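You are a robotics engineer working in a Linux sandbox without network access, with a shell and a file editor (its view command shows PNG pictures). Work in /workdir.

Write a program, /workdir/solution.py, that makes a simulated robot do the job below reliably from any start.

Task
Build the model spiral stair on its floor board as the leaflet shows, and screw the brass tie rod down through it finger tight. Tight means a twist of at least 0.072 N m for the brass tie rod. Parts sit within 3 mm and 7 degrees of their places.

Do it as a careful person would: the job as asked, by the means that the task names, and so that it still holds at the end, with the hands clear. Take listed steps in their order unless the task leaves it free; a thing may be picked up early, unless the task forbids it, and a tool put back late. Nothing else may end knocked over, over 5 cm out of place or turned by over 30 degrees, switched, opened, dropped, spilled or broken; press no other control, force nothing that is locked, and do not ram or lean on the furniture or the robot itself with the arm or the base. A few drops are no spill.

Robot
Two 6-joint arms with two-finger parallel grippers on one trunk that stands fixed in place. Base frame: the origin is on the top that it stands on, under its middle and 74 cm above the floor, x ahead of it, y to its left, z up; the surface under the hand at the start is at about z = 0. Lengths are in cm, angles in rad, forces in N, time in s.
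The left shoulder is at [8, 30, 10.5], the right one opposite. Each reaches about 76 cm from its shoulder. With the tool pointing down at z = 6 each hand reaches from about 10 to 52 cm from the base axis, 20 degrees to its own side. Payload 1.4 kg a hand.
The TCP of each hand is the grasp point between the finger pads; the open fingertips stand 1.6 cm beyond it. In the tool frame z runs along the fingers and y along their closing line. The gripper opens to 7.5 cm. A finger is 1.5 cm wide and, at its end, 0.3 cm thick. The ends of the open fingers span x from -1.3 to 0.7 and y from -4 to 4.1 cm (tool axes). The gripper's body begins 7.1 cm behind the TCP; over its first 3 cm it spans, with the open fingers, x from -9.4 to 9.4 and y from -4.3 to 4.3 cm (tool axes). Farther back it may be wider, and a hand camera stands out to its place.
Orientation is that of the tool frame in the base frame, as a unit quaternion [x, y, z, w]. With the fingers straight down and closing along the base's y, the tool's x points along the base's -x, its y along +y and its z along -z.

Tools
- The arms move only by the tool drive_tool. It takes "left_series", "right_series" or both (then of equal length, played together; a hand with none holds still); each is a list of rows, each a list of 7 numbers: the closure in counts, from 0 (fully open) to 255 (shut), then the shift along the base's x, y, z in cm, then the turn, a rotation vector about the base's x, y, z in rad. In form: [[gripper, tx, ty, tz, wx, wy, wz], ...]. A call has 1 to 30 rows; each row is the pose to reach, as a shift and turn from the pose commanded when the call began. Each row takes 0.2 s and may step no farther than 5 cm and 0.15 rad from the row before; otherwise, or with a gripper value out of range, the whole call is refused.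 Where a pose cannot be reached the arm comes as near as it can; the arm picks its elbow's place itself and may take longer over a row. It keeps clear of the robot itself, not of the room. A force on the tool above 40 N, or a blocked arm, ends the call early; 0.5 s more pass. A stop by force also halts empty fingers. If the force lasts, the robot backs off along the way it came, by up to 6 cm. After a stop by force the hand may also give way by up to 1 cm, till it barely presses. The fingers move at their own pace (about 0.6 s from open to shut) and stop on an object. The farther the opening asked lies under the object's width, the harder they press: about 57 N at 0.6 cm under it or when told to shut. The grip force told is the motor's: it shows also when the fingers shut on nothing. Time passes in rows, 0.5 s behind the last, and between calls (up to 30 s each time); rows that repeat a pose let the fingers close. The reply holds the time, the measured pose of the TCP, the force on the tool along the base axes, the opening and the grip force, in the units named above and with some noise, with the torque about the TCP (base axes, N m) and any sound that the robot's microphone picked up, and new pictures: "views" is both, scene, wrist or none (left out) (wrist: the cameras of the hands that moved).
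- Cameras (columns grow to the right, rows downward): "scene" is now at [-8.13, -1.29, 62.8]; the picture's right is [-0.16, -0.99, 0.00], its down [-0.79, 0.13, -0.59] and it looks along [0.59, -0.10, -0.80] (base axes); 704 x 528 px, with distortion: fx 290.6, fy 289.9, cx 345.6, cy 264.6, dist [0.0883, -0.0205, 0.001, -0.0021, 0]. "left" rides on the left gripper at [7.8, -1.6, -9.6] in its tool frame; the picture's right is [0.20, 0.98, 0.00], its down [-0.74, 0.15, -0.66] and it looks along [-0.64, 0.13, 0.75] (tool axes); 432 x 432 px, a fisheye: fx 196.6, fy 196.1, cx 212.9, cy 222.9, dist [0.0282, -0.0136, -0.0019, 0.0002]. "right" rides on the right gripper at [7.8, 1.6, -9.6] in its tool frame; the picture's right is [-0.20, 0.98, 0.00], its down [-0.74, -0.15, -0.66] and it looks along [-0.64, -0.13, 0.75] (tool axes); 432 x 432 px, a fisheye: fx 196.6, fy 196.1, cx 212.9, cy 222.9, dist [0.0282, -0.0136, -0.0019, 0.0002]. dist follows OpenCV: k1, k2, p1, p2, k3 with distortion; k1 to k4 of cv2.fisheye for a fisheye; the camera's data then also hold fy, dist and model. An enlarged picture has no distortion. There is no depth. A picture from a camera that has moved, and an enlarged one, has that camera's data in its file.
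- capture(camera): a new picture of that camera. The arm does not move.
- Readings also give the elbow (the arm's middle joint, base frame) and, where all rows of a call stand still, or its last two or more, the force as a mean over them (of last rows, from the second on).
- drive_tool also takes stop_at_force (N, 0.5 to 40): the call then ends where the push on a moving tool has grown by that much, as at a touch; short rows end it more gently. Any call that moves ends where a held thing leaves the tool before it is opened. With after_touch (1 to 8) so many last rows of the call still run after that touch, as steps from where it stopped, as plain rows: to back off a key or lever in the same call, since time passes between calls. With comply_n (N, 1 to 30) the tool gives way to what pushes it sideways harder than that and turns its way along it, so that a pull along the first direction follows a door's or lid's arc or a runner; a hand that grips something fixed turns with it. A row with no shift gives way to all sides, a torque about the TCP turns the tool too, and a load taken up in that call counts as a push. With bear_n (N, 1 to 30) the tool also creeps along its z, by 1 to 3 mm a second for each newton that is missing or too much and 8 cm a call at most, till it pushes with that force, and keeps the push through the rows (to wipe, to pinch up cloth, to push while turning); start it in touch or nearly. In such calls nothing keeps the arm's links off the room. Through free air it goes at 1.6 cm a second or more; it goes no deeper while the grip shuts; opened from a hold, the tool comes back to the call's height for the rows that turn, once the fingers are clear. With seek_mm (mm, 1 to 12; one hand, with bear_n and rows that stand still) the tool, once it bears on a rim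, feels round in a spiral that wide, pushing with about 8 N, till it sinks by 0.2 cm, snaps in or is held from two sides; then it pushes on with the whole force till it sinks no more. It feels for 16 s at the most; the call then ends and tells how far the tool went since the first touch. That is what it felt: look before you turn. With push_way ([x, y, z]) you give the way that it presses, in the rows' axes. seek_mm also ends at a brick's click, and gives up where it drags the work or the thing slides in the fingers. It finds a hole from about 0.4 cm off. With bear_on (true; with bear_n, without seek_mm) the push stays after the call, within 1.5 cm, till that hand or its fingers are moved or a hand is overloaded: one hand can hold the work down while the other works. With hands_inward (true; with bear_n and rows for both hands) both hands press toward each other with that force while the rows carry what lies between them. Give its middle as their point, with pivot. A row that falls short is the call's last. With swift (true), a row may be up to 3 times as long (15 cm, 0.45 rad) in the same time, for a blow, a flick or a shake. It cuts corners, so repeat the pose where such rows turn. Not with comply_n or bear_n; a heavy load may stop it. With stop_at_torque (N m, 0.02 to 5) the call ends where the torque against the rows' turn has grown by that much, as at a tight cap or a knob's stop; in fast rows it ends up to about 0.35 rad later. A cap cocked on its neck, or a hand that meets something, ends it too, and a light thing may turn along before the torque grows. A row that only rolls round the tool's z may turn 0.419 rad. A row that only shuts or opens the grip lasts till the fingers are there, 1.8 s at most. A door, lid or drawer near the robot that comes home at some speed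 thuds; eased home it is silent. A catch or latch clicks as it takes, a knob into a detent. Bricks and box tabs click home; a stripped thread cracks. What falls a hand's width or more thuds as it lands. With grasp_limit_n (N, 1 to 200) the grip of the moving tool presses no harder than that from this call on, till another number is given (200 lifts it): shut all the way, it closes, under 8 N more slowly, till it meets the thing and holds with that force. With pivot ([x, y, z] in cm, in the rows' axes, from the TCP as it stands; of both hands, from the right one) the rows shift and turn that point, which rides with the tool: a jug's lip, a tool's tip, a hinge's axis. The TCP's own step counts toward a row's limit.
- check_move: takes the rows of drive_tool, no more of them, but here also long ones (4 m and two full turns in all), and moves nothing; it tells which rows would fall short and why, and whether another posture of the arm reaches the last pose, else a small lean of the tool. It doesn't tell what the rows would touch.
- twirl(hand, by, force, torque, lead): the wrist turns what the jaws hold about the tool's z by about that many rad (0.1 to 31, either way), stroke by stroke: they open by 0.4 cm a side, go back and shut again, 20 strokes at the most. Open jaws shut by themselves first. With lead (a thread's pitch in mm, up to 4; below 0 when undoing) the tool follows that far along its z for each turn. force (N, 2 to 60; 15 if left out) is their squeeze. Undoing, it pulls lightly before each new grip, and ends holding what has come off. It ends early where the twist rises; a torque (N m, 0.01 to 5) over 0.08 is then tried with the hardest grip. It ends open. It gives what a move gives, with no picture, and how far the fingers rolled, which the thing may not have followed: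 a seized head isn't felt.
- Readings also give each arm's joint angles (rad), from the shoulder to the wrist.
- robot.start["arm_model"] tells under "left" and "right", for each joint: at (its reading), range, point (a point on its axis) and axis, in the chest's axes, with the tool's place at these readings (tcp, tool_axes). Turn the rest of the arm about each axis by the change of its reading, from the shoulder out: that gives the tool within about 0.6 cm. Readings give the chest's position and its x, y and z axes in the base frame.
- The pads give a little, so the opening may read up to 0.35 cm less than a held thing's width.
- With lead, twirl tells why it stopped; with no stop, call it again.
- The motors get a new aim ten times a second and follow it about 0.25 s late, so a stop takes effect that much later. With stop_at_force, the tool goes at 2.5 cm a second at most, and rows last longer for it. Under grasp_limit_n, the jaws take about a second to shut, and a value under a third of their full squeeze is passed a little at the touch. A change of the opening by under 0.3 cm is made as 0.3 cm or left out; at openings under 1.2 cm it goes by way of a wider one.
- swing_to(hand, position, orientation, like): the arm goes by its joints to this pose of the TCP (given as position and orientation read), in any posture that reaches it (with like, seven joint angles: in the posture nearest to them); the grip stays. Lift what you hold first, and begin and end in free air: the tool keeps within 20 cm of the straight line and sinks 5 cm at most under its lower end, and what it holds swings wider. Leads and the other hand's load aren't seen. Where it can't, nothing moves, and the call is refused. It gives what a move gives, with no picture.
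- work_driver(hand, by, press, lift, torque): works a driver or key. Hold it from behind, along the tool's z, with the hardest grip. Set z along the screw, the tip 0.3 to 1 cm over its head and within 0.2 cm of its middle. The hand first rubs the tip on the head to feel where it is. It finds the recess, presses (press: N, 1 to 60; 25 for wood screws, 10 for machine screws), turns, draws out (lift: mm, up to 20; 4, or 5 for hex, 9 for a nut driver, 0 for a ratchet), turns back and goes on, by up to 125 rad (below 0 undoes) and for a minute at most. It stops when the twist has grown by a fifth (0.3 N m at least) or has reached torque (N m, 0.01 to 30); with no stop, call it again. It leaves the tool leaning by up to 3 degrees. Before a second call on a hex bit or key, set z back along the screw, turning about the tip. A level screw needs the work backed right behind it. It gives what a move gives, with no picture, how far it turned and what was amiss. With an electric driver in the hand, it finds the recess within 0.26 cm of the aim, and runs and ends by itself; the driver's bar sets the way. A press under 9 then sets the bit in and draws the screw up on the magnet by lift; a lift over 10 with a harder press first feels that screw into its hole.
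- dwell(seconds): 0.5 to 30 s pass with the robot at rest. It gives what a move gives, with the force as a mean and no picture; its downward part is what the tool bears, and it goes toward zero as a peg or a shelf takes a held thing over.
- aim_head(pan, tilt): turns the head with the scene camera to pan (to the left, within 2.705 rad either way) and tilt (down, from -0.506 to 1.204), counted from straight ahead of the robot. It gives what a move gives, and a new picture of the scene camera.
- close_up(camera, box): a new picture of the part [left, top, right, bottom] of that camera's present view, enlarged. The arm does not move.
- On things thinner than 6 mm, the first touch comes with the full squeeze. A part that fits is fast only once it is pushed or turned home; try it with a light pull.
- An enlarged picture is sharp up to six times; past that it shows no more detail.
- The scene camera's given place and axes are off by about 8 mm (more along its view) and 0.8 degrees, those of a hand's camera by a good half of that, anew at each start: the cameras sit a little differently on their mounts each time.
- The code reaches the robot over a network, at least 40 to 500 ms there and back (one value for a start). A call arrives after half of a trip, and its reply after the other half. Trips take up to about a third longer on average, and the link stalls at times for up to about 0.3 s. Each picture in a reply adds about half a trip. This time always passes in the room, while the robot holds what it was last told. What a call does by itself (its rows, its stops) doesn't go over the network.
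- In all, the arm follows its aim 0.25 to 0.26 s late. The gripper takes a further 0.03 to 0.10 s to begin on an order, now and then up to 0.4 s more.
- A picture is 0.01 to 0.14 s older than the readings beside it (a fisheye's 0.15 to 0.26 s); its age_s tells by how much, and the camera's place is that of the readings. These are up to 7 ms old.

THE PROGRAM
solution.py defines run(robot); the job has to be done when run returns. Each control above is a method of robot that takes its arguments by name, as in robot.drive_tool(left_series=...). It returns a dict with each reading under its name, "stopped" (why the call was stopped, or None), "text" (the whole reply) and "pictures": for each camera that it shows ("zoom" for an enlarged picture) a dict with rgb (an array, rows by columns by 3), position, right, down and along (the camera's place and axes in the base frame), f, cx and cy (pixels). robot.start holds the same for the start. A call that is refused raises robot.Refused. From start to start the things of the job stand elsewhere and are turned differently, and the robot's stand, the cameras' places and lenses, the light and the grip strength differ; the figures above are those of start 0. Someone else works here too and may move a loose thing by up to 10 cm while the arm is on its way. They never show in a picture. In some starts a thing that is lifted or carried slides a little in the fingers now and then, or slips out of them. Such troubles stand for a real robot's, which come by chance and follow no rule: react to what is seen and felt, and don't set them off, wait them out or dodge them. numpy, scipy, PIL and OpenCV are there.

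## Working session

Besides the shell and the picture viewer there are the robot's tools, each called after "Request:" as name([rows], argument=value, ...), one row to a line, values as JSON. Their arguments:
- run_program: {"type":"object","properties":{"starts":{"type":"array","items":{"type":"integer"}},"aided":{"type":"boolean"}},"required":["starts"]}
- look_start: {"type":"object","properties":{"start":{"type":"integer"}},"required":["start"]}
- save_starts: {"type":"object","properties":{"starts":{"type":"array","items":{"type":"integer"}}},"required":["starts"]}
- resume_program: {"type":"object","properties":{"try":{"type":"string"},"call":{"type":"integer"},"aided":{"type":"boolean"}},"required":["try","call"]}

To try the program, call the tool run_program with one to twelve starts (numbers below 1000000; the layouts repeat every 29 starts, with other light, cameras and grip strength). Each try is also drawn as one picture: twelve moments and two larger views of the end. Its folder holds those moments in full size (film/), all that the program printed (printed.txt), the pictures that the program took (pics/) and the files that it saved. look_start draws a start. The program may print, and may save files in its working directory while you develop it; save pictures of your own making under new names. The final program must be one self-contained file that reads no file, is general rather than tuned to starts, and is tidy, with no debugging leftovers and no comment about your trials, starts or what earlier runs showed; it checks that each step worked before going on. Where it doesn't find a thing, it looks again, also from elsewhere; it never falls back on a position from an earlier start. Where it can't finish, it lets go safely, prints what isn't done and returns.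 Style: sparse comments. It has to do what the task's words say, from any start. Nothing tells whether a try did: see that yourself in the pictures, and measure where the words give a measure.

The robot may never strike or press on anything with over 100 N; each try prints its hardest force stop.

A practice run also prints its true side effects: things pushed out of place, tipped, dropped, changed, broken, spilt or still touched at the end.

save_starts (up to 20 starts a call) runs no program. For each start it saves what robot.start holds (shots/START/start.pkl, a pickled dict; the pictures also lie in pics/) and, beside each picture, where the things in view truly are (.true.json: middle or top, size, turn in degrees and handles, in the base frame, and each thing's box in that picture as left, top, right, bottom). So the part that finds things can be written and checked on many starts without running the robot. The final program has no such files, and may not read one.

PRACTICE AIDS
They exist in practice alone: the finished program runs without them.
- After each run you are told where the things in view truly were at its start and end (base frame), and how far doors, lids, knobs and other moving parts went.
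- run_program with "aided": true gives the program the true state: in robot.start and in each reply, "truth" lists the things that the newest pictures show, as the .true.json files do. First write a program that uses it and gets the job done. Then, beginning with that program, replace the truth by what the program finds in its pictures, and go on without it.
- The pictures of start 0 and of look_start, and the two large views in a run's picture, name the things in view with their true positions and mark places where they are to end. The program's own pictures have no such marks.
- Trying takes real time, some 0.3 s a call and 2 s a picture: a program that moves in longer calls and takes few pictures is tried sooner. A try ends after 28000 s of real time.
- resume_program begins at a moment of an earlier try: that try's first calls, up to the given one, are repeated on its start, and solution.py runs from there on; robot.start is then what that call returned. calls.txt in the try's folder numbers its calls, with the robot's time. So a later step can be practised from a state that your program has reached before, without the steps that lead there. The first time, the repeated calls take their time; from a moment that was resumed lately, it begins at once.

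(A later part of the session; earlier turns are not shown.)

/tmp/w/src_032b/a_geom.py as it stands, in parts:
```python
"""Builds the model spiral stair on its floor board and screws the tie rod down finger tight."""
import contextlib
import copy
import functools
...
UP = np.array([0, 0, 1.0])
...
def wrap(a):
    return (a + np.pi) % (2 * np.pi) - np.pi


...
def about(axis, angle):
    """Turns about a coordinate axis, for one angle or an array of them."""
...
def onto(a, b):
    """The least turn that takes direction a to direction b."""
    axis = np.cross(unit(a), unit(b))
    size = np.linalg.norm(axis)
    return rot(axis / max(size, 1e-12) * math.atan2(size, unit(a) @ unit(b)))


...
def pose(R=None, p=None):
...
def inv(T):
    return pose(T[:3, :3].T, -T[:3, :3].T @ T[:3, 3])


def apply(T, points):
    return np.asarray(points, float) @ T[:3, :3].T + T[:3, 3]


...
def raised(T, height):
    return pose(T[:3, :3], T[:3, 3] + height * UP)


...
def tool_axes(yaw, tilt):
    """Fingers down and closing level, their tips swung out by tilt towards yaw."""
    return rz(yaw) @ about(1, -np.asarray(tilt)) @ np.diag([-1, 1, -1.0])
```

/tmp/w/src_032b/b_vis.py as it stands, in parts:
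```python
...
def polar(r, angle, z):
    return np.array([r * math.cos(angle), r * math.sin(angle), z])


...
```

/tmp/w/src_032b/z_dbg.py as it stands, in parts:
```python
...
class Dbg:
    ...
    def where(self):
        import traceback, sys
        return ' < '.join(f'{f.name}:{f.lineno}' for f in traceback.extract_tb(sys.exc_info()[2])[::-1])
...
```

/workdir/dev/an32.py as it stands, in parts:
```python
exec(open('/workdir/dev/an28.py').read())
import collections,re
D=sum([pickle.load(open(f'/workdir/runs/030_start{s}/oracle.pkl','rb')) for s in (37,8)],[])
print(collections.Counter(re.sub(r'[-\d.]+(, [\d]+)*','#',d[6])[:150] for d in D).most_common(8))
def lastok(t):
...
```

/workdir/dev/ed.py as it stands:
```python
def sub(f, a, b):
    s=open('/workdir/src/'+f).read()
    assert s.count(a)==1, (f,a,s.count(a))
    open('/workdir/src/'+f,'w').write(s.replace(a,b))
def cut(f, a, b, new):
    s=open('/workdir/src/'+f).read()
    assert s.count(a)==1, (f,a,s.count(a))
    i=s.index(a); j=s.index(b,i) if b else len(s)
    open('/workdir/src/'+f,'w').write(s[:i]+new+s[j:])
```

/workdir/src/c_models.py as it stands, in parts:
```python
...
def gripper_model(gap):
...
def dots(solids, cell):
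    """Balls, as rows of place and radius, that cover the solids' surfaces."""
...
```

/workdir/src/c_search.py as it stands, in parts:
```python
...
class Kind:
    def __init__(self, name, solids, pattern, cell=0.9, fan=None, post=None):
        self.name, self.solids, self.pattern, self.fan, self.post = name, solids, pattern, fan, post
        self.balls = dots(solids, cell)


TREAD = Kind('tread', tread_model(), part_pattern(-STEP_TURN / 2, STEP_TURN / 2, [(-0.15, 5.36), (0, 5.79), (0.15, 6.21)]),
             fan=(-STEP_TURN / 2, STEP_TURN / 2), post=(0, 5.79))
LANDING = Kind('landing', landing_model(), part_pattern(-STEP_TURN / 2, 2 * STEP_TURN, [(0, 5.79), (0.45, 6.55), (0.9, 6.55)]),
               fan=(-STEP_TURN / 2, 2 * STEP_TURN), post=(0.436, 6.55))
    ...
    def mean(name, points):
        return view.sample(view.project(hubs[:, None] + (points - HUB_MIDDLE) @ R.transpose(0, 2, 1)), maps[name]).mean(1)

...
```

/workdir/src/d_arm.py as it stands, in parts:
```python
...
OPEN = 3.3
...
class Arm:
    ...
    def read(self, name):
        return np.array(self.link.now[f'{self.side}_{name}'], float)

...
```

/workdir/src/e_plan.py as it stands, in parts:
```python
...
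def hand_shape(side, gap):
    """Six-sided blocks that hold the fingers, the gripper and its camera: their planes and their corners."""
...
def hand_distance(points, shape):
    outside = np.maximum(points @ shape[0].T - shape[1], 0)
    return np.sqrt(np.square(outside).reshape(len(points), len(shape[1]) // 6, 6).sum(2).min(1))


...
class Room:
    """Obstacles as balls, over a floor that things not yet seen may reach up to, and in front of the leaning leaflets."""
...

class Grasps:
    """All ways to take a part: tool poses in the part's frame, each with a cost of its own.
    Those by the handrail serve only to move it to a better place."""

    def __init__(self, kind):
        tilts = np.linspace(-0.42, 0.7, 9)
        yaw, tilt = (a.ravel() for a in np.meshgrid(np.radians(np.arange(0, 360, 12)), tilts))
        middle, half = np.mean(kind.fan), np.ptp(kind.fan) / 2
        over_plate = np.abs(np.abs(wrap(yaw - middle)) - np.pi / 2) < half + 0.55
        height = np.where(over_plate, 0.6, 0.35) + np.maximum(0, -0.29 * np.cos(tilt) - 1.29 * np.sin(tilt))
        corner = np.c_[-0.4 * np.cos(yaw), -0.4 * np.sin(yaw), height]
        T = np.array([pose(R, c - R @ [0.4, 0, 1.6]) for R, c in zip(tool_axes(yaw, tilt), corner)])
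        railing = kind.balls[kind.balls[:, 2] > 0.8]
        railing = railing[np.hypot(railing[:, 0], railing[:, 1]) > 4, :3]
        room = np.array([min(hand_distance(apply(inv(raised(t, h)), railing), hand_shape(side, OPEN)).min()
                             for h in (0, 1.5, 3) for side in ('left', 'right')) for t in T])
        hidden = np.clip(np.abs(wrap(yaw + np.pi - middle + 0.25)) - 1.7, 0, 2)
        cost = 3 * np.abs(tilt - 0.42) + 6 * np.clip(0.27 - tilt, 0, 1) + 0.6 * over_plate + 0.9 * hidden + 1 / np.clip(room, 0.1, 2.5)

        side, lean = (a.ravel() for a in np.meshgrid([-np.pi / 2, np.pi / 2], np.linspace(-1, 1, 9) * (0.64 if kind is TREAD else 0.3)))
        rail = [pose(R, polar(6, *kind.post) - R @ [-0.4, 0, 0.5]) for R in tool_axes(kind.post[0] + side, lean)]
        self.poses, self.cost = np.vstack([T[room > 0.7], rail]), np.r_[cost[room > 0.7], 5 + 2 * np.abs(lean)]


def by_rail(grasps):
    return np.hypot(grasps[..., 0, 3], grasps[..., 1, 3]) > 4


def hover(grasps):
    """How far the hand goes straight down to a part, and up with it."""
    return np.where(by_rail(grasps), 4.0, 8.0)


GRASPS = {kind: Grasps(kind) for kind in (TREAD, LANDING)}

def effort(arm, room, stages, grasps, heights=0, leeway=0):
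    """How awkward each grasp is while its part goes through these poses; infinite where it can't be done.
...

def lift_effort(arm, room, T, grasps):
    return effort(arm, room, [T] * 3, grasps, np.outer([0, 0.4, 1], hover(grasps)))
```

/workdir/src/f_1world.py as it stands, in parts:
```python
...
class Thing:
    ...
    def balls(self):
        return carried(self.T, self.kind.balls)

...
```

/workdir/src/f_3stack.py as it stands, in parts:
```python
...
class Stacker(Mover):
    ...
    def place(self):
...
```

```bash
cd /workdir && cat src/b_vis.py src/z_dbg.py src/x_full.py dev/lib.py dev/an41.py dev/an28.py
```

```text
# ---------------------------------------------------------------- solids

TABLE, BLACK, WOOD, EDGE, STEEL, SHINY, FLOOR, PLINTH, WALL, RED, BRASS, HAND, BLOCK, BORE, SLATE = range(15)
COLOURS = np.array([[170, 170, 170], [38, 36, 36], [160, 105, 45], [130, 78, 28], [135, 135, 138], [0, 0, 0],
                    [170, 105, 42], [70, 38, 15], [110, 105, 105], [135, 45, 50], [135, 100, 25], [42, 42, 42],
                    [165, 135, 85], [15, 15, 15], [60, 60, 64]], float)


class Solid:
    """A convex solid; paint gives a face's material from its normal."""

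    def __init__(self, points, paint, outline=True):
        self.points = np.array(points, float)
        self.outline = outline
        hull = ConvexHull(self.points)
        planes, face = [], []
        for e in hull.equations:
            same = [i for i, p in enumerate(planes) if np.abs(p - e).max() < 1e-6]
            if not same:
                planes.append(e)
            face.append(same[0] if same else len(planes) - 1)
        planes = np.array(planes)
        self.normals, self.offsets = planes[:, :3], -planes[:, 3]
        self.material = np.array([paint(n) if callable(paint) else paint for n in self.normals])
        edges = []
        for s, (tri, near) in enumerate(zip(hull.simplices, hull.neighbors)):
            for k in range(3):
                if face[s] < face[near[k]]:
                    edges.append([tri[k - 1], tri[k - 2], face[s], face[near[k]]])
        self.edges = np.array(edges)
        self.sharp = (self.normals[self.edges[:, 2]] * self.normals[self.edges[:, 3]]).sum(1) < 0.82
        self.centre = (self.points.min(0) + self.points.max(0)) / 2
        self.radius = np.linalg.norm(self.points - self.centre, axis=1).max()


def ring(r, z, n=40, turn=0.0):
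    a = turn + np.arange(n) * 2 * np.pi / n
    r = r / math.sqrt(math.cos(np.pi / n)) if n > 4 else r * math.sqrt(2)
    return np.c_[r * np.cos(a), r * np.sin(a), np.full(n, z)]


def turned(profile, n=40, turn=0.0):
    return np.vstack([ring(r, z, n, turn) for r, z in profile])


def block(x, y, z):
    return np.array([[a, b, c] for a in x for b in y for c in z], float)


def tube(a, b, r, n=12):
    d = np.array(b, float) - a
    w = d / np.linalg.norm(d)
    u = np.cross(w, [0.31, 0.95, 0.02] if abs(w[2]) > 0.8 else [0, 0, 1.0])
    u /= np.linalg.norm(u)
    return turned([(r, 0), (r, np.linalg.norm(d))], n) @ np.array([u, np.cross(w, u), w]) + a


def polar(r, angle, z):
    return np.array([r * math.cos(angle), r * math.sin(angle), z])


def cast(bodies, eye, rays):
    """First hit of unit rays: distance, material, and an id of the face."""
    n = len(rays)
    depth, material, ident = np.full(n, np.inf), np.zeros(n, int), np.full(n, -1)
    for b, (solids, T) in enumerate(bodies):
        o, v = T[:3, :3].T @ (eye - T[:3, 3]), rays @ T[:3, :3]
        c = np.array([s.centre for s in solids]) - o
        near = (c * c).sum(1) - (v @ c.T) ** 2 < np.array([s.radius for s in solids]) ** 2
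        for k in np.flatnonzero(near.any(0)):
            s, i = solids[k], np.flatnonzero(near[:, k])
            slope = v[i] @ s.normals.T
            slope[np.abs(slope) < 1e-12] = 1e-12
            t = (s.offsets - s.normals @ o) / slope
            enter = np.where(slope < 0, t, -np.inf)
            face, first = enter.argmax(1), enter.max(1)
            hit = (first < np.where(slope > 0, t, np.inf).min(1)) & (first > 0) & (first < depth[i])
            i, face = i[hit], face[hit]
            depth[i], material[i], ident[i] = first[hit], s.material[face], (b * 1000 + k) * 1000 + face
    return depth, material, ident


# ---------------------------------------------------------------- pictures

def table_colour(rgb):
    """The commonest bright and greyish colour of a picture."""
    c = np.asarray(rgb, float)[::3, ::3, :3].reshape(-1, 3)
    c = c[(np.ptp(c, axis=1) < 0.25 * c.max(1)) & (c.max(1) > 70)]
    return np.median(c[c.sum(1) >= np.percentile(c.sum(1), 40)], axis=0)


class View:
    """A picture, balanced to the table's colour, with its camera."""

    def __init__(self, picture, white):
        p = picture
        self.rgb = (np.asarray(p['rgb'])[:, :, :3] * (COLOURS[TABLE] / white)).astype(np.float32)
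        self.h, self.w = self.rgb.shape[:2]
        self.T = pose(ortho(np.array([p['right'], p['down'], p['along']], float).T), p['position'])
        self.f, self.c = np.array([p['f'], p.get('fy') or p['f']]), np.array([p['cx'], p['cy']])
        self.fisheye = p.get('model') == 'fisheye'
        self.k = np.array(p['dist'], float) if p.get('dist') is not None else np.zeros(5)

    @property
    def eye(self):
        return self.T[:3, 3]

    def moved(self, T):
        view = copy.copy(self)
        view.T = T @ self.T
        return view

    def project(self, X):
        c = (np.asarray(X, float) - self.eye) @ self.T[:3, :3]
        k = self.k
        if self.fisheye:
            r = np.hypot(c[..., 0], c[..., 1]) + 1e-9
            a = np.arctan2(r, c[..., 2])
            s = np.minimum(a * a, 2.5)
            m = c[..., :2] * (a * (1 + s * (k[0] + s * (k[1] + s * (k[2] + s * k[3])))) / r)[..., None]
        else:
            m = c[..., :2] / np.maximum(c[..., 2:], 1e-3)
            x, y = m[..., 0], m[..., 1]
            s = np.minimum(x * x + y * y, 3.0)
            m = m * (1 + s * (k[0] + s * (k[1] + s * k[4])))[..., None] + np.stack(
                [2 * k[2] * x * y + k[3] * (s + 2 * x * x), k[2] * (s + 2 * y * y) + 2 * k[3] * x * y], -1)
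        return m * self.f + self.c

    def rays(self, uv):
        m = ((np.asarray(uv, float) - self.c) / self.f).reshape(-1, 1, 2)
        if self.fisheye:
            m = cv2.fisheye.undistortPoints(m, np.eye(3), self.k)
        elif self.k.any():
            m = cv2.undistortPoints(m, np.eye(3), self.k)
        return unit(np.c_[m.reshape(-1, 2), np.ones(len(m))]) @ self.T[:3, :3].T

    def inside(self, uv, margin=2.0):
        ok = (uv >= margin).all(-1) & (uv[..., 0] < self.w - 1 - margin) & (uv[..., 1] < self.h - 1 - margin)
        if self.fisheye:
            ok &= np.linalg.norm(uv - self.c, axis=-1) < 0.505 * self.w - margin
        return ok

    def sample(self, uv, image=None):
        uv = np.asarray(uv, np.float32)
        flat = uv.reshape(-1, 2)
        pad = np.zeros((-len(flat) % 512, 2), np.float32)
        image = self.rgb if image is None else image
        out = cv2.remap(image, np.vstack([flat, pad]).reshape(-1, 512, 2), None, cv2.INTER_LINEAR,
                        borderMode=cv2.BORDER_REPLICATE)
        return out.reshape(-1, *image.shape[2:])[:len(flat)].reshape(*uv.shape[:-1], *image.shape[2:])


# ---------------------------------------------------------------- fitting a model's edges to pictures

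def contour(solids, T, view, others, spacing):
    """Points on the model's edges that should show, with the colour step expected across each."""
    eye = T[:3, :3].T @ (view.eye - T[:3, 3])
    ends, info = [], []
    for k, s in enumerate(solids):
        if s.outline:
            front = s.normals @ eye > s.offsets
            a, b = front[s.edges[:, 2]], front[s.edges[:, 3]]
            e = np.flatnonzero((a != b) | (a & b & s.sharp))
            ends.append(s.points[s.edges[e, :2]])
            info.append(np.c_[np.full(len(e), k), s.edges[e], (a & b)[e]])
    ends, info = np.vstack(ends), np.vstack(info)
    world = ends @ T[:3, :3].T + T[:3, 3]
    span = np.linalg.norm(unit(world[:, 0] - view.eye) - unit(world[:, 1] - view.eye), axis=1) * view.f[0]
    count = np.diff(np.floor(np.r_[0, np.cumsum(span)] / spacing)).astype(int)
    e = np.repeat(np.arange(len(ends)), count)
    share = ((np.arange(len(e)) - np.repeat(np.cumsum(count) - count, count) + 0.5) / count[e])[:, None]
    X = world[e, 0] * (1 - share) + world[e, 1] * share
    keep = view.inside(view.project(X))
    e, share, X = e[keep], share[keep], X[keep]
    if len(e) == 0:
        return None
    along = unit(world[e, 1] - world[e, 0])
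    ray, far = unit(X - view.eye), np.linalg.norm(X - view.eye, axis=1)
    side = unit(np.cross(along, ray) + 1e-12)
    uv = view.project(X)
    tangent = unit(view.project(X + 0.01 * along) - uv + 1e-12)
    normal = np.c_[-tangent[:, 1], tangent[:, 0]]
    gain = ((view.project(X + 0.01 * side) - uv) * normal).sum(1) * 100
    normal *= np.where(gain < 0, -1, 1)[:, None]
    crease = info[e, 5] == 1
    off = side * np.where(crease, 2.5 / (np.abs(gain) + 1e-6), np.minimum(1.5 / (np.abs(gain) + 1e-6), 0.12))[:, None]
    depth, material, ident = (a.reshape(3, -1) for a in cast(
        [(solids, T)] + list(others), view.eye, np.vstack([ray, unit(X - off - view.eye), unit(X + off - view.eye)])))
    faces = np.sort(info[e, :1] * 1000 + info[e, 3:5], axis=1)
    step = COLOURS[material[2]] - COLOURS[material[1]]
    step[(material[1:] == SHINY).any(0)] = np.nan
    own = (ident[1:] >= 0) & (ident[1:] < 1000000)
    keep = (depth[0] > far - 0.04) & ~(np.linalg.norm(step, axis=1) < 48) & own.any(0)
    keep &= (own | (depth[1:] > far - 0.15)).all(0)
    keep &= ~crease | (np.sort(ident[1:].T, axis=1) == faces).all(1)
    if not keep.any():
        return None
    return dict(local=((X - T[:3, 3]) @ T[:3, :3])[keep], normal=normal[keep], step=step[keep],
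                solid=info[e, 0][keep], ends=info[e, 1:3][keep], share=share[keep], material=material[1:, keep].T)


def find_edges(view, uv, normal, step, reach):
    """Offsets along the normals to the best matching colour steps, and their strengths."""
    stride = max(1.0, reach / 14)
    n = int(np.ceil(reach / stride)) + 2
    s = np.arange(-n, n + 1) * stride
    tangent = np.c_[normal[:, 1], -normal[:, 0]]
    line = uv[:, None] + s[:, None] * normal[:, None]
    image = view.rgb if stride < 1.5 else cv2.GaussianBlur(view.rgb, (0, 0), 0.45 * stride)
    profile = sum(view.sample(line + t * stride * tangent[:, None], image) for t in (-1.2, 0, 1.2)) / 3
    grad = profile[:, 2:] - profile[:, :-2]
    size = np.linalg.norm(grad, axis=2) + 1e-6
    score = np.where(np.isnan(step[:, :1]), 0.6 * size, (grad * unit(step)[:, None]).sum(2))
    score = np.where(view.inside(line[:, 1:-1], 1), np.maximum(score, 0) ** 2 / size, 0)
    mid = score[:, 1:-1]
    peak = (mid >= score[:, :-2]) & (mid > score[:, 2:])
    i = (np.minimum(mid, 60) ** 0.7 * mid ** 0.3 * peak * np.exp(-0.7 * (s[2:-2] / reach) ** 2)).argmax(1) + 1
    rows = np.arange(len(uv))
    a, b, c = score[rows, i - 1], score[rows, i], score[rows, i + 1]
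    offset = s[i + 1] + stride * np.clip(0.5 * (a - c) / np.minimum(a - 2 * b + c, -1e-6), -0.5, 0.5)
    return offset, np.where(peak[rows, i - 1], b, 0)


def fit(solids, T, views, others=(), reach=0.4, prior=None, sigma=(1, 1, 1, 0.15, 0.15, 0.15)):
    """Pose of a model in the views, searched from reach cm down; also the share and number of agreeing edge points."""
    prior = T if prior is None else prior
    stiff = np.diag(1 / np.square(sigma))
    middle = apply(T, np.mean([s.centre for s in solids], axis=0))
    density = [view.f[0] / max(np.linalg.norm(middle - view.eye), 8.0) for view in views]
    finest = 2.2 / max(density)
    for span in np.geomspace(max(reach, finest), finest, 2 + max(0, int(math.log(reach / finest) / 0.6))):
        found = []
        for view, per_cm in zip(views, density):
            c = contour(solids, T, view, others, np.clip(per_cm / 10, 2, 5))
            if c:
                pixels = np.clip(span * per_cm, 2.2, 36)
                uv = view.project(apply(T, c['local']))
                offset, strength = find_edges(view, uv, c['normal'], c['step'], pixels)
                sure = ~np.isnan(c['step'][:, 0])
                weight = np.clip((strength - 5) / 20, 0, 1) * np.where(sure, 1, 0.5 * (span < 0.1))
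                lit = view.sample(uv + np.array([-3, 3])[:, None, None] * c['normal']).sum(2).max(0) > 200
                found.append((view, c['local'], c['normal'], uv + offset[:, None] * c['normal'], weight, sure, lit,
                              np.geomspace(pixels * 0.7, max(0.6, pixels * 0.15), 5), max(1.2, 0.025 * per_cm)))
        if sum(f[5].sum() for f in found) < 8:
            return T, 0.0, 0
        for k in range(5):
            H, g = stiff.copy(), stiff @ between(T, prior)
            agree = against = 0
            for view, local, normal, target, weight, sure, lit, scales, close in found:
                lever = local @ T[:3, :3].T
                uv = view.project(lever + T[:3, 3] + np.vstack([np.zeros(3), np.eye(3) * 1e-3])[:, None])
                G = ((uv[1:] - uv[0]) * normal).sum(2).T * 1e3
                J = np.c_[G, np.cross(lever, G)]
                r = ((target - uv[0]) * normal).sum(1)
                w = weight / (1 + (r / scales[k]) ** 2) ** 2 / (4 * scales[k] ** 2)
                H += (J.T * w) @ J
                g += J.T @ (w * r)
                met = (np.abs(r) < close) & (weight > 0.1)
                agree += int((sure & met).sum())
                against += (sure & ~met) @ np.where(lit, 1, 0.3)
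            T = nudge(T, np.linalg.solve(H, g))
    return T, agree / (agree + against), agree
import pickle, time, os
np.set_printoptions(precision=2, suppress=True, linewidth=220)
class Dbg:
    def __init__(self):
        self.log = []; self.n = 0; self.k = 0; self.t = 0; self.level = 2; self.data = []; self.truth = None; self.quiet = False; self.out = None; self.setbacks = []; self.patience = 99
    def call(self, name, args, reply):
        self.n += 1; self.t = reply.get('t', self.t)
        if reply.get('truth'): self.truth = reply['truth']
        self.log.append((name, args, {k: v for k, v in reply.items() if k not in ('pictures', 'truth')}))
        if reply.get('stopped'): self.say('STOPPED', reply['stopped'])
        txt = reply.get('text', '')
        for line in txt.split('\n'):
            if any(w in line.lower() for w in ('sound', 'heard', 'thud', 'click', 'crack', 'short', 'slip', 'slid')) and name != 'check_move': self.say('TEXT', line[:200])
    def say(self, *a, level=1):
        if level <= self.level:
            if self.out is None: self.out = open('log.txt', 'w', buffering=1)
            print(f'[{self.n} {self.t:.0f}s]', *[round(float(x), 3) if isinstance(x, (float, np.floating)) else x for x in a], file=self.out)
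    def draw(self, tag, views, bodies, hidden=()):
        if self.quiet: return
        ims = []
        for view in views:
            k = 1.5 if view.w < 500 else 1
            im = cv2.resize(np.clip(np.ascontiguousarray(view.rgb[:, :, ::-1]) * 1.15, 0, 255).astype(np.uint8), None, fx=k, fy=k, interpolation=cv2.INTER_CUBIC)
            for i, (S, T) in enumerate(bodies):
                c = contour(S, T, view, [b for j, b in enumerate(bodies) if j != i] + list(hidden), 5.0)
                if not c: continue
                uv = view.project(apply(T, c['local']))
                off, st = find_edges(view, uv, c['normal'], c['step'], 3)
                for u, o, s in zip(uv, off, st):
                    cv2.circle(im, tuple(np.round(((u + 0.5) * k - 0.5) * 16).astype(int)), 16, (0, 255, 0) if abs(o) < 1.3 and s > 7 else (255, 0, 255), -1, cv2.LINE_AA, 4)
            ims.append(im)
        H = max(i.shape[0] for i in ims)
        cv2.imwrite(f'd{self.n:04d}_{tag}.jpg', np.hstack([np.pad(i, ((0, H - i.shape[0]), (0, 0), (0, 0))) for i in ims]), [cv2.IMWRITE_JPEG_QUALITY, 88])
    def keep(self, tag, views, **info):
        vs = []
        for v in views:
            v = copy.copy(v); v.rgb = cv2.imencode('.png', np.clip(v.rgb, 0, 255).round().astype(np.uint8))[1]; vs.append(v.__dict__)
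        self.data.append((tag, self.n, vs, info))
    def anchor(self, arm, q, true):
        import sys
        self.data.append(('anchor', self.n, [], dict(side=arm.side, q=q, true=true, by=sys._getframe(2).f_code.co_name, miss=between(arm.links(q)[0], true))))
    def true(self, name):
        return [v for t in self.truth or [] if t['name'] == name for v in (*np.round(t.get('centre'), 2).tolist(), t.get('yaw'))]
    def where(self):
        import traceback, sys
        return ' < '.join(f'{f.name}:{f.lineno}' for f in traceback.extract_tb(sys.exc_info()[2])[::-1])
    def check(self, b):
        if not b.world.held: save_state(b, f'{self.n:04d}')
    def setback(self, b, trouble):
        self.setbacks.append(trouble[:50]); save_state(b, f'{self.n:04d}')
        if len(self.setbacks) >= self.patience: raise KeyboardInterrupt
    def save(self):
        pickle.dump((self.log, self.data), open('data.pkl', 'wb'))
DBG = Dbg()
def show(T): return np.r_[T[:3, 3], np.degrees([heading(T), math.atan2(T[0, 2], T[2, 2]), math.atan2(T[1, 2], T[2, 2])])]
U = np.array([10, 10, 10, 57.3, 57.3, 57.3])
class Resumed:
    def __init__(self, robot, start):
        self.r = robot
        first = pickle.load(open(f'/workdir/shots/{start}/start.pkl', 'rb'))
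        self.start = {**first, **robot.start, 'pictures': first['pictures']}
    def __getattr__(self, name): return getattr(self.r, name)
def save_state(b, tag):
    w = b.world
    th = lambda t: t and (t.kind.name, t.T)
    arms = [{k: ({**v.__dict__, 'rgb': None} if k == 'camera' and v else v) for k, v in a.__dict__.items() if k not in ('link', 'chain')} for a in b.arms]
    pickle.dump(dict(arms=arms, things={k: th(getattr(w, k)) for k in ('board', 'rod', 'stand', 'leaflet')}, parts=[th(p) for p in w.parts], held=w.held and (w.held.arm.side, th(w.held.thing), w.held.L), whole=w.whole and {**w.whole.__dict__, 'rgb': None}, rest={k: getattr(w, k) for k in ('stack', 'back', 'unseen', 'scene_fix')}), open(f'state_{tag}.pkl', 'wb'))
    DBG.say('STATE', tag, level=2)
def load_state(b, path):
    d = pickle.load(open(path, 'rb')); w = b.world
    kinds = {k.name: k for k in (TREAD, LANDING, BOARD, ROD, STAND, LEAFLET)}
    for a, s in zip(b.arms, d['arms']):
        a.__dict__.update(s); v = View.__new__(View); v.__dict__.update(s['camera']); a.camera = v
    for k, t in d['things'].items(): setattr(w, k, t and Thing(kinds[t[0]], t[1]))
    w.parts = [Thing(kinds[t[0]], t[1]) for t in d['parts']]
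    w.__dict__.update(d['rest'])
    if d.get('held'):
        side, t, L = d['held']; w.held = Hold(b.arms[side == 'right'], Thing(kinds[t[0]], t[1]), L)
    if d.get('whole'):
        w.whole = View.__new__(View); w.whole.__dict__.update(d['whole'])
def guarded(robot, action, b=None):
    t0 = time.time()
    b = b or Builder(robot)
    try:
        action(b)
    except BaseException as e:
        import traceback
        DBG.say(traceback.format_exc()); print('ERR', repr(e))
    finally:
        DBG.save()
        print('real', round(time.time() - t0), 'cpu', round(time.process_time()), 'stack', len(b.world.stack), 'tight', b.world.tight, DBG.setbacks)
def run(robot):
    DBG.patience = 6
    def action(b):
        print(b.work()); b.withdraw()
    guarded(robot, action)
import glob,os
for f in ['a_geom.py','b_vis.py','c_models.py','c_search.py','d_arm.py']+sorted(os.path.basename(x) for x in glob.glob('/workdir/src/[ef]_*.py'))+['z_dbg.py']: exec(compile(open('/workdir/src/'+f).read(),f,'exec'))
def unpack(d):
    v=View.__new__(View); v.__dict__.update(d); v.rgb=cv2.imdecode(d['rgb'],1).astype(np.float32); return v
def load(run):
    log,data=pickle.load(open(glob.glob(f'/workdir/runs/{run}*/data.pkl')[0],'rb'))
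    return log,[(t,n,[unpack(v) for v in vs],i) for t,n,vs,i in data]
def show(T): return np.r_[T[:3, 3], np.degrees([heading(T), math.atan2(T[0, 2], T[2, 2]), math.atan2(T[1, 2], T[2, 2])])]
U=np.array([10,10,10,57.3,57.3,57.3])
os.makedirs('/tmp/w',exist_ok=True); os.chdir('/tmp/w')
import json
from PIL import Image
def rawpic(path):
    p=json.load(open(path+'.json')); p=p.get('camera',p) if isinstance(p.get('camera'),dict) else p
    p['rgb']=np.array(Image.open(path+'.png').convert('RGB')); return p
def pic(run,name,cam='scene'):
    d=glob.glob(f'/workdir/runs/{run}')[0]+'/pics/'
    return View(rawpic(d+name),table_colour(rawpic(d+'000_'+cam)['rgb']))
def truth(s): return json.load(open(f'/workdir/shots/{s}/pics/000_scene.true.json'))['things']
import sys; DBG.out=sys.stdout
exec(open('/workdir/dev/an28.py').read())
import time
run='034_start16'
b=builder(run,'0475',16); w=b.world
white=table_colour(rawpic(f'/workdir/runs/{run}/pics/000_scene')['rgb'])
for name in sys.argv[1:]:
    cam='scene' if 'zoom' in name else name.split('_')[1]
    v=View(rawpic(f'/workdir/runs/{run}/pics/'+name),table_colour(rawpic(f'/workdir/runs/{run}/pics/000_{cam}')['rgb']))
    if cam=='scene': v=v.moved(w.scene_fix)
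    hiding=[t.body for t in w.things()]
    t=time.time(); maps=evidence(v,hiding); spots=dark_spots(v,maps,(20,10),(45,35)); print(name,spots,time.time()-t)
    for spot in spots[:2]:
        t=time.time(); c=search_fallen(TREAD,v,maps,spot); t1=time.time()-t
        res=[]
        for sc,T in c:
            T2,share,agree=fit(TREAD.solids,T,[v],hiding,0.7,sigma=(1,1,1,.3,.3,.3))
            res.append((agree*share,T2)); print('  %.1f'%sc,T[:3,2],T[:3,3],'->',T2[:3,2],T2[:3,3],'%.2f'%share,agree)
        print(t1,time.time()-t)
        DBG.n+=1; DBG.draw('f',[v],[(TREAD.solids,max(res,key=lambda r:r[0])[1])],hiding)
exec(open('/workdir/dev/lib.py').read())
class Fake:
    Refused=RuntimeError
    def __init__(s,n): s.start=pickle.load(open(f'/workdir/shots/{n}/start.pkl','rb'))
def builder(run,state,n):
    b=Builder(Fake(n)); load_state(b,f'/workdir/runs/{run}/state_{state}.pkl'); return b
```

```bash
cd /workdir && nproc && cp -r src /tmp/w/src_034b && cat > /tmp/w/ed1.py <<'EOF'
exec(open('/workdir/dev/ed.py').read())
sub('a_geom.py', "import contextlib\n", "import collections\nimport contextlib\n")
cut('e_plan.py', "class Grasps:", "def by_rail(", '''Grasps = collections.namedtuple('Grasps', 'poses cost puts')


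def standing_grasps(kind):
    """All ways to take a standing part: tool poses in the part's frame, each with a cost of its own.
    Those by the handrail serve only to move it to a better place."""
    tilts = np.linspace(-0.42, 0.7, 9)
    yaw, tilt = (a.ravel() for a in np.meshgrid(np.radians(np.arange(0, 360, 12)), tilts))
    middle, half = np.mean(kind.fan), np.ptp(kind.fan) / 2
    over_plate = np.abs(np.abs(wrap(yaw - middle)) - np.pi / 2) < half + 0.55
    height = np.where(over_plate, 0.6, 0.35) + np.maximum(0, -0.29 * np.cos(tilt) - 1.29 * np.sin(tilt))
    corner = np.c_[-0.4 * np.cos(yaw), -0.4 * np.sin(yaw), height]
    T = np.array([pose(R, c - R @ [0.4, 0, 1.6]) for R, c in zip(tool_axes(yaw, tilt), corner)])
    railing = kind.balls[kind.balls[:, 2] > 0.8]
    railing = railing[np.hypot(railing[:, 0], railing[:, 1]) > 4, :3]
    room = np.array([min(hand_distance(apply(inv(raised(t, h)), railing), hand_shape(side, OPEN)).min()
                         for h in (0, 1.5, 3) for side in ('left', 'right')) for t in T])
    hidden = np.clip(np.abs(wrap(yaw + np.pi - middle + 0.25)) - 1.7, 0, 2)
    cost = 3 * np.abs(tilt - 0.42) + 6 * np.clip(0.27 - tilt, 0, 1) + 0.6 * over_plate + 0.9 * hidden + 1 / np.clip(room, 0.1, 2.5)

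    side, lean = (a.ravel() for a in np.meshgrid([-np.pi / 2, np.pi / 2], np.linspace(-1, 1, 9) * (0.64 if kind is TREAD else 0.3)))
    rail = [pose(R, polar(6, *kind.post) - R @ [-0.4, 0, 0.5]) for R in tool_axes(kind.post[0] + side, lean)]
    poses = np.vstack([T[room > 0.7], rail])
    return Grasps(poses, np.r_[cost[room > 0.7], 5 + 2 * np.abs(lean)], poses)


def finger_room(tool, points, gap=OPEN, heights=(0, 0.7, 1.5, 3, 5)):
    """The least distance of the fingers from these points, with the tool at these heights over its pose."""
    local = apply(inv(tool), points - np.multiply.outer(heights, UP)[:, None])
    return min((local @ s.normals.T - s.offsets).max(-1).min() for s in gripper_model(gap))


def setting(kind, grasp):
    """The pose over its place in which a part so held is let go, as near upright as the hand can bring it; and the cost."""
    leans = tool_axes(0, np.linspace(-0.7, 0.8, 16))[:, None] @ about(0, np.linspace(-0.6, 0.6, 13))
    ups = leans[..., 2, :].reshape(-1, 3) @ grasp[:3, :3].T
    hand = np.vstack([hand_shape(side, OPEN)[2][-32:] for side in ('left', 'right')])
    part, fingers, body = ((points @ ups.T).min(0) for points in (kind.skin, apply(grasp, FINGERTIPS), apply(grasp, hand)))
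    height = np.max([-part, 0.4 - fingers, Room.CLUTTER + 0.4 - body], 0)
    cost = 6 * np.square(np.arccos(np.clip(ups[:, 2], -1, 1))) + 2.5 * (height + part)
    return pose(onto(ups[cost.argmin()], UP), height[cost.argmin()] * UP), cost.min()


def fallen_grasps(kind, T):
    """Ways to take a part that lies at T by its hub or its post, each with the tool's pose for putting it on its feet."""
    turns = tool_axes(*(a.ravel() for a in np.meshgrid(*[np.radians(np.arange(0, 360, 10))] * 2)))
    sites = [(z * UP, 2.4) for z in (0.75, 1.15)] + [(polar(6, kind.post[0], z), 0.7) for z in (1.5, 2.8, 4.2)]
    poses, costs, puts, skin = [], [], [], apply(T, kind.skin)
    for (site, width), R in itertools.product(sites, turns[(T[:3, :3] @ turns)[:, 2, 2] < -0.7]):
        grasp = pose(R, site - R @ [-0.3, 0, 0.95])
        if apply(T @ grasp, FINGERTIPS)[:, 2].min() < 0.1 or finger_room(T @ grasp, skin, width, [0]) < 0.08:
            continue
        room = finger_room(T @ grasp, skin)
        if room > 0.15:
            rest, cost = setting(kind, grasp)
            poses.append(grasp)
            puts.append(rest @ grasp)
            costs.append(cost + 0.4 / room + 1.5 * by_rail(grasp) + 2 * (finger_room(puts[-1], kind.skin) < 0.1))
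    best = np.argsort(costs)[:160]
    return Grasps(np.reshape(poses, (-1, 4, 4))[best], np.array(costs)[best], np.reshape(puts, (-1, 4, 4))[best])


''')
sub('e_plan.py', "GRASPS = {kind: Grasps(kind) for kind in (TREAD, LANDING)}", "GRASPS = {kind: standing_grasps(kind) for kind in (TREAD, LANDING)}\nFINGERTIPS = np.vstack([s.points for s in gripper_model(OPEN)])")
sub('e_plan.py', """def lift_effort(arm, room, T, grasps):
    return effort(arm, room, [T] * 3, grasps, np.outer([0, 0.4, 1], hover(grasps)))""", """def lift_effort(arm, room, T, grasps, leeway=0):
    return effort(arm, room, [T] * 3, grasps, np.outer([0, 0.4, 1], hover(grasps)), leeway)""")
sub('c_search.py', """        self.balls = dots(solids, cell)
""", """        self.balls = dots(solids, cell)
        self.skin = fan and dots(solids, 0.4)[:, :3]
""")
EOF
python3 /tmp/w/ed1.py; cat dev/ed.py; grep -n "GRASPS\|lifting(\|set_down\|Hold(" src/f_*.py src/z_dbg.py
```

```text
2
def sub(f, a, b):
    s=open('/workdir/src/'+f).read()
    assert s.count(a)==1, (f,a,s.count(a))
    open('/workdir/src/'+f,'w').write(s.replace(a,b))
def cut(f, a, b, new):
    s=open('/workdir/src/'+f).read()
    assert s.count(a)==1, (f,a,s.count(a))
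    i=s.index(a); j=s.index(b,i) if b else len(s)
    open('/workdir/src/'+f,'w').write(s[:i]+new+s[j:])
src/f_3stack.py:12:    def lifting(self, kind, T, things):
src/f_3stack.py:14:        return np.array([lift_effort(arm, self.world.room(arm, things), T, GRASPS[kind].poses) for arm in self.arms])
src/f_3stack.py:17:        world, grasps = self.world, GRASPS[kind_at(level)]
src/f_3stack.py:33:        now = [self.lifting(p.kind, p.T, world.things(p)) + 3 * p.failures for p in parts]
src/f_3stack.py:34:        later = [{k: self.lifting(p.kind, p.T, world.fixed(k)) for k in (3, 6, 9) if k > level} for p in parts]
src/f_3stack.py:54:            return self.arms[a], parts[i], GRASPS[parts[i].kind].poses[g], None
src/f_3stack.py:82:            there = self.lifting(kind, T, others)
src/f_3stack.py:83:            first = lift + there + GRASPS[kind].cost
src/f_3stack.py:87:                best = cost, (self.arms[a], part, GRASPS[kind].poses[g], T)
src/f_3stack.py:132:        world.held = Hold(arm, part, L)
src/f_3stack.py:287:    def set_down(self, T):
src/f_3stack.py:309:            self.set_down(spot)
src/f_4rod.py:86:        world.held, world.rod = Hold(arm, world.rod, L), None
src/f_6job.py:26:            self.set_down(hold.thing.T)
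src/z_dbg.py:78:        side, t, L = d['held']; w.held = Hold(b.arms[side == 'right'], Thing(kinds[t[0]], t[1]), L)
```

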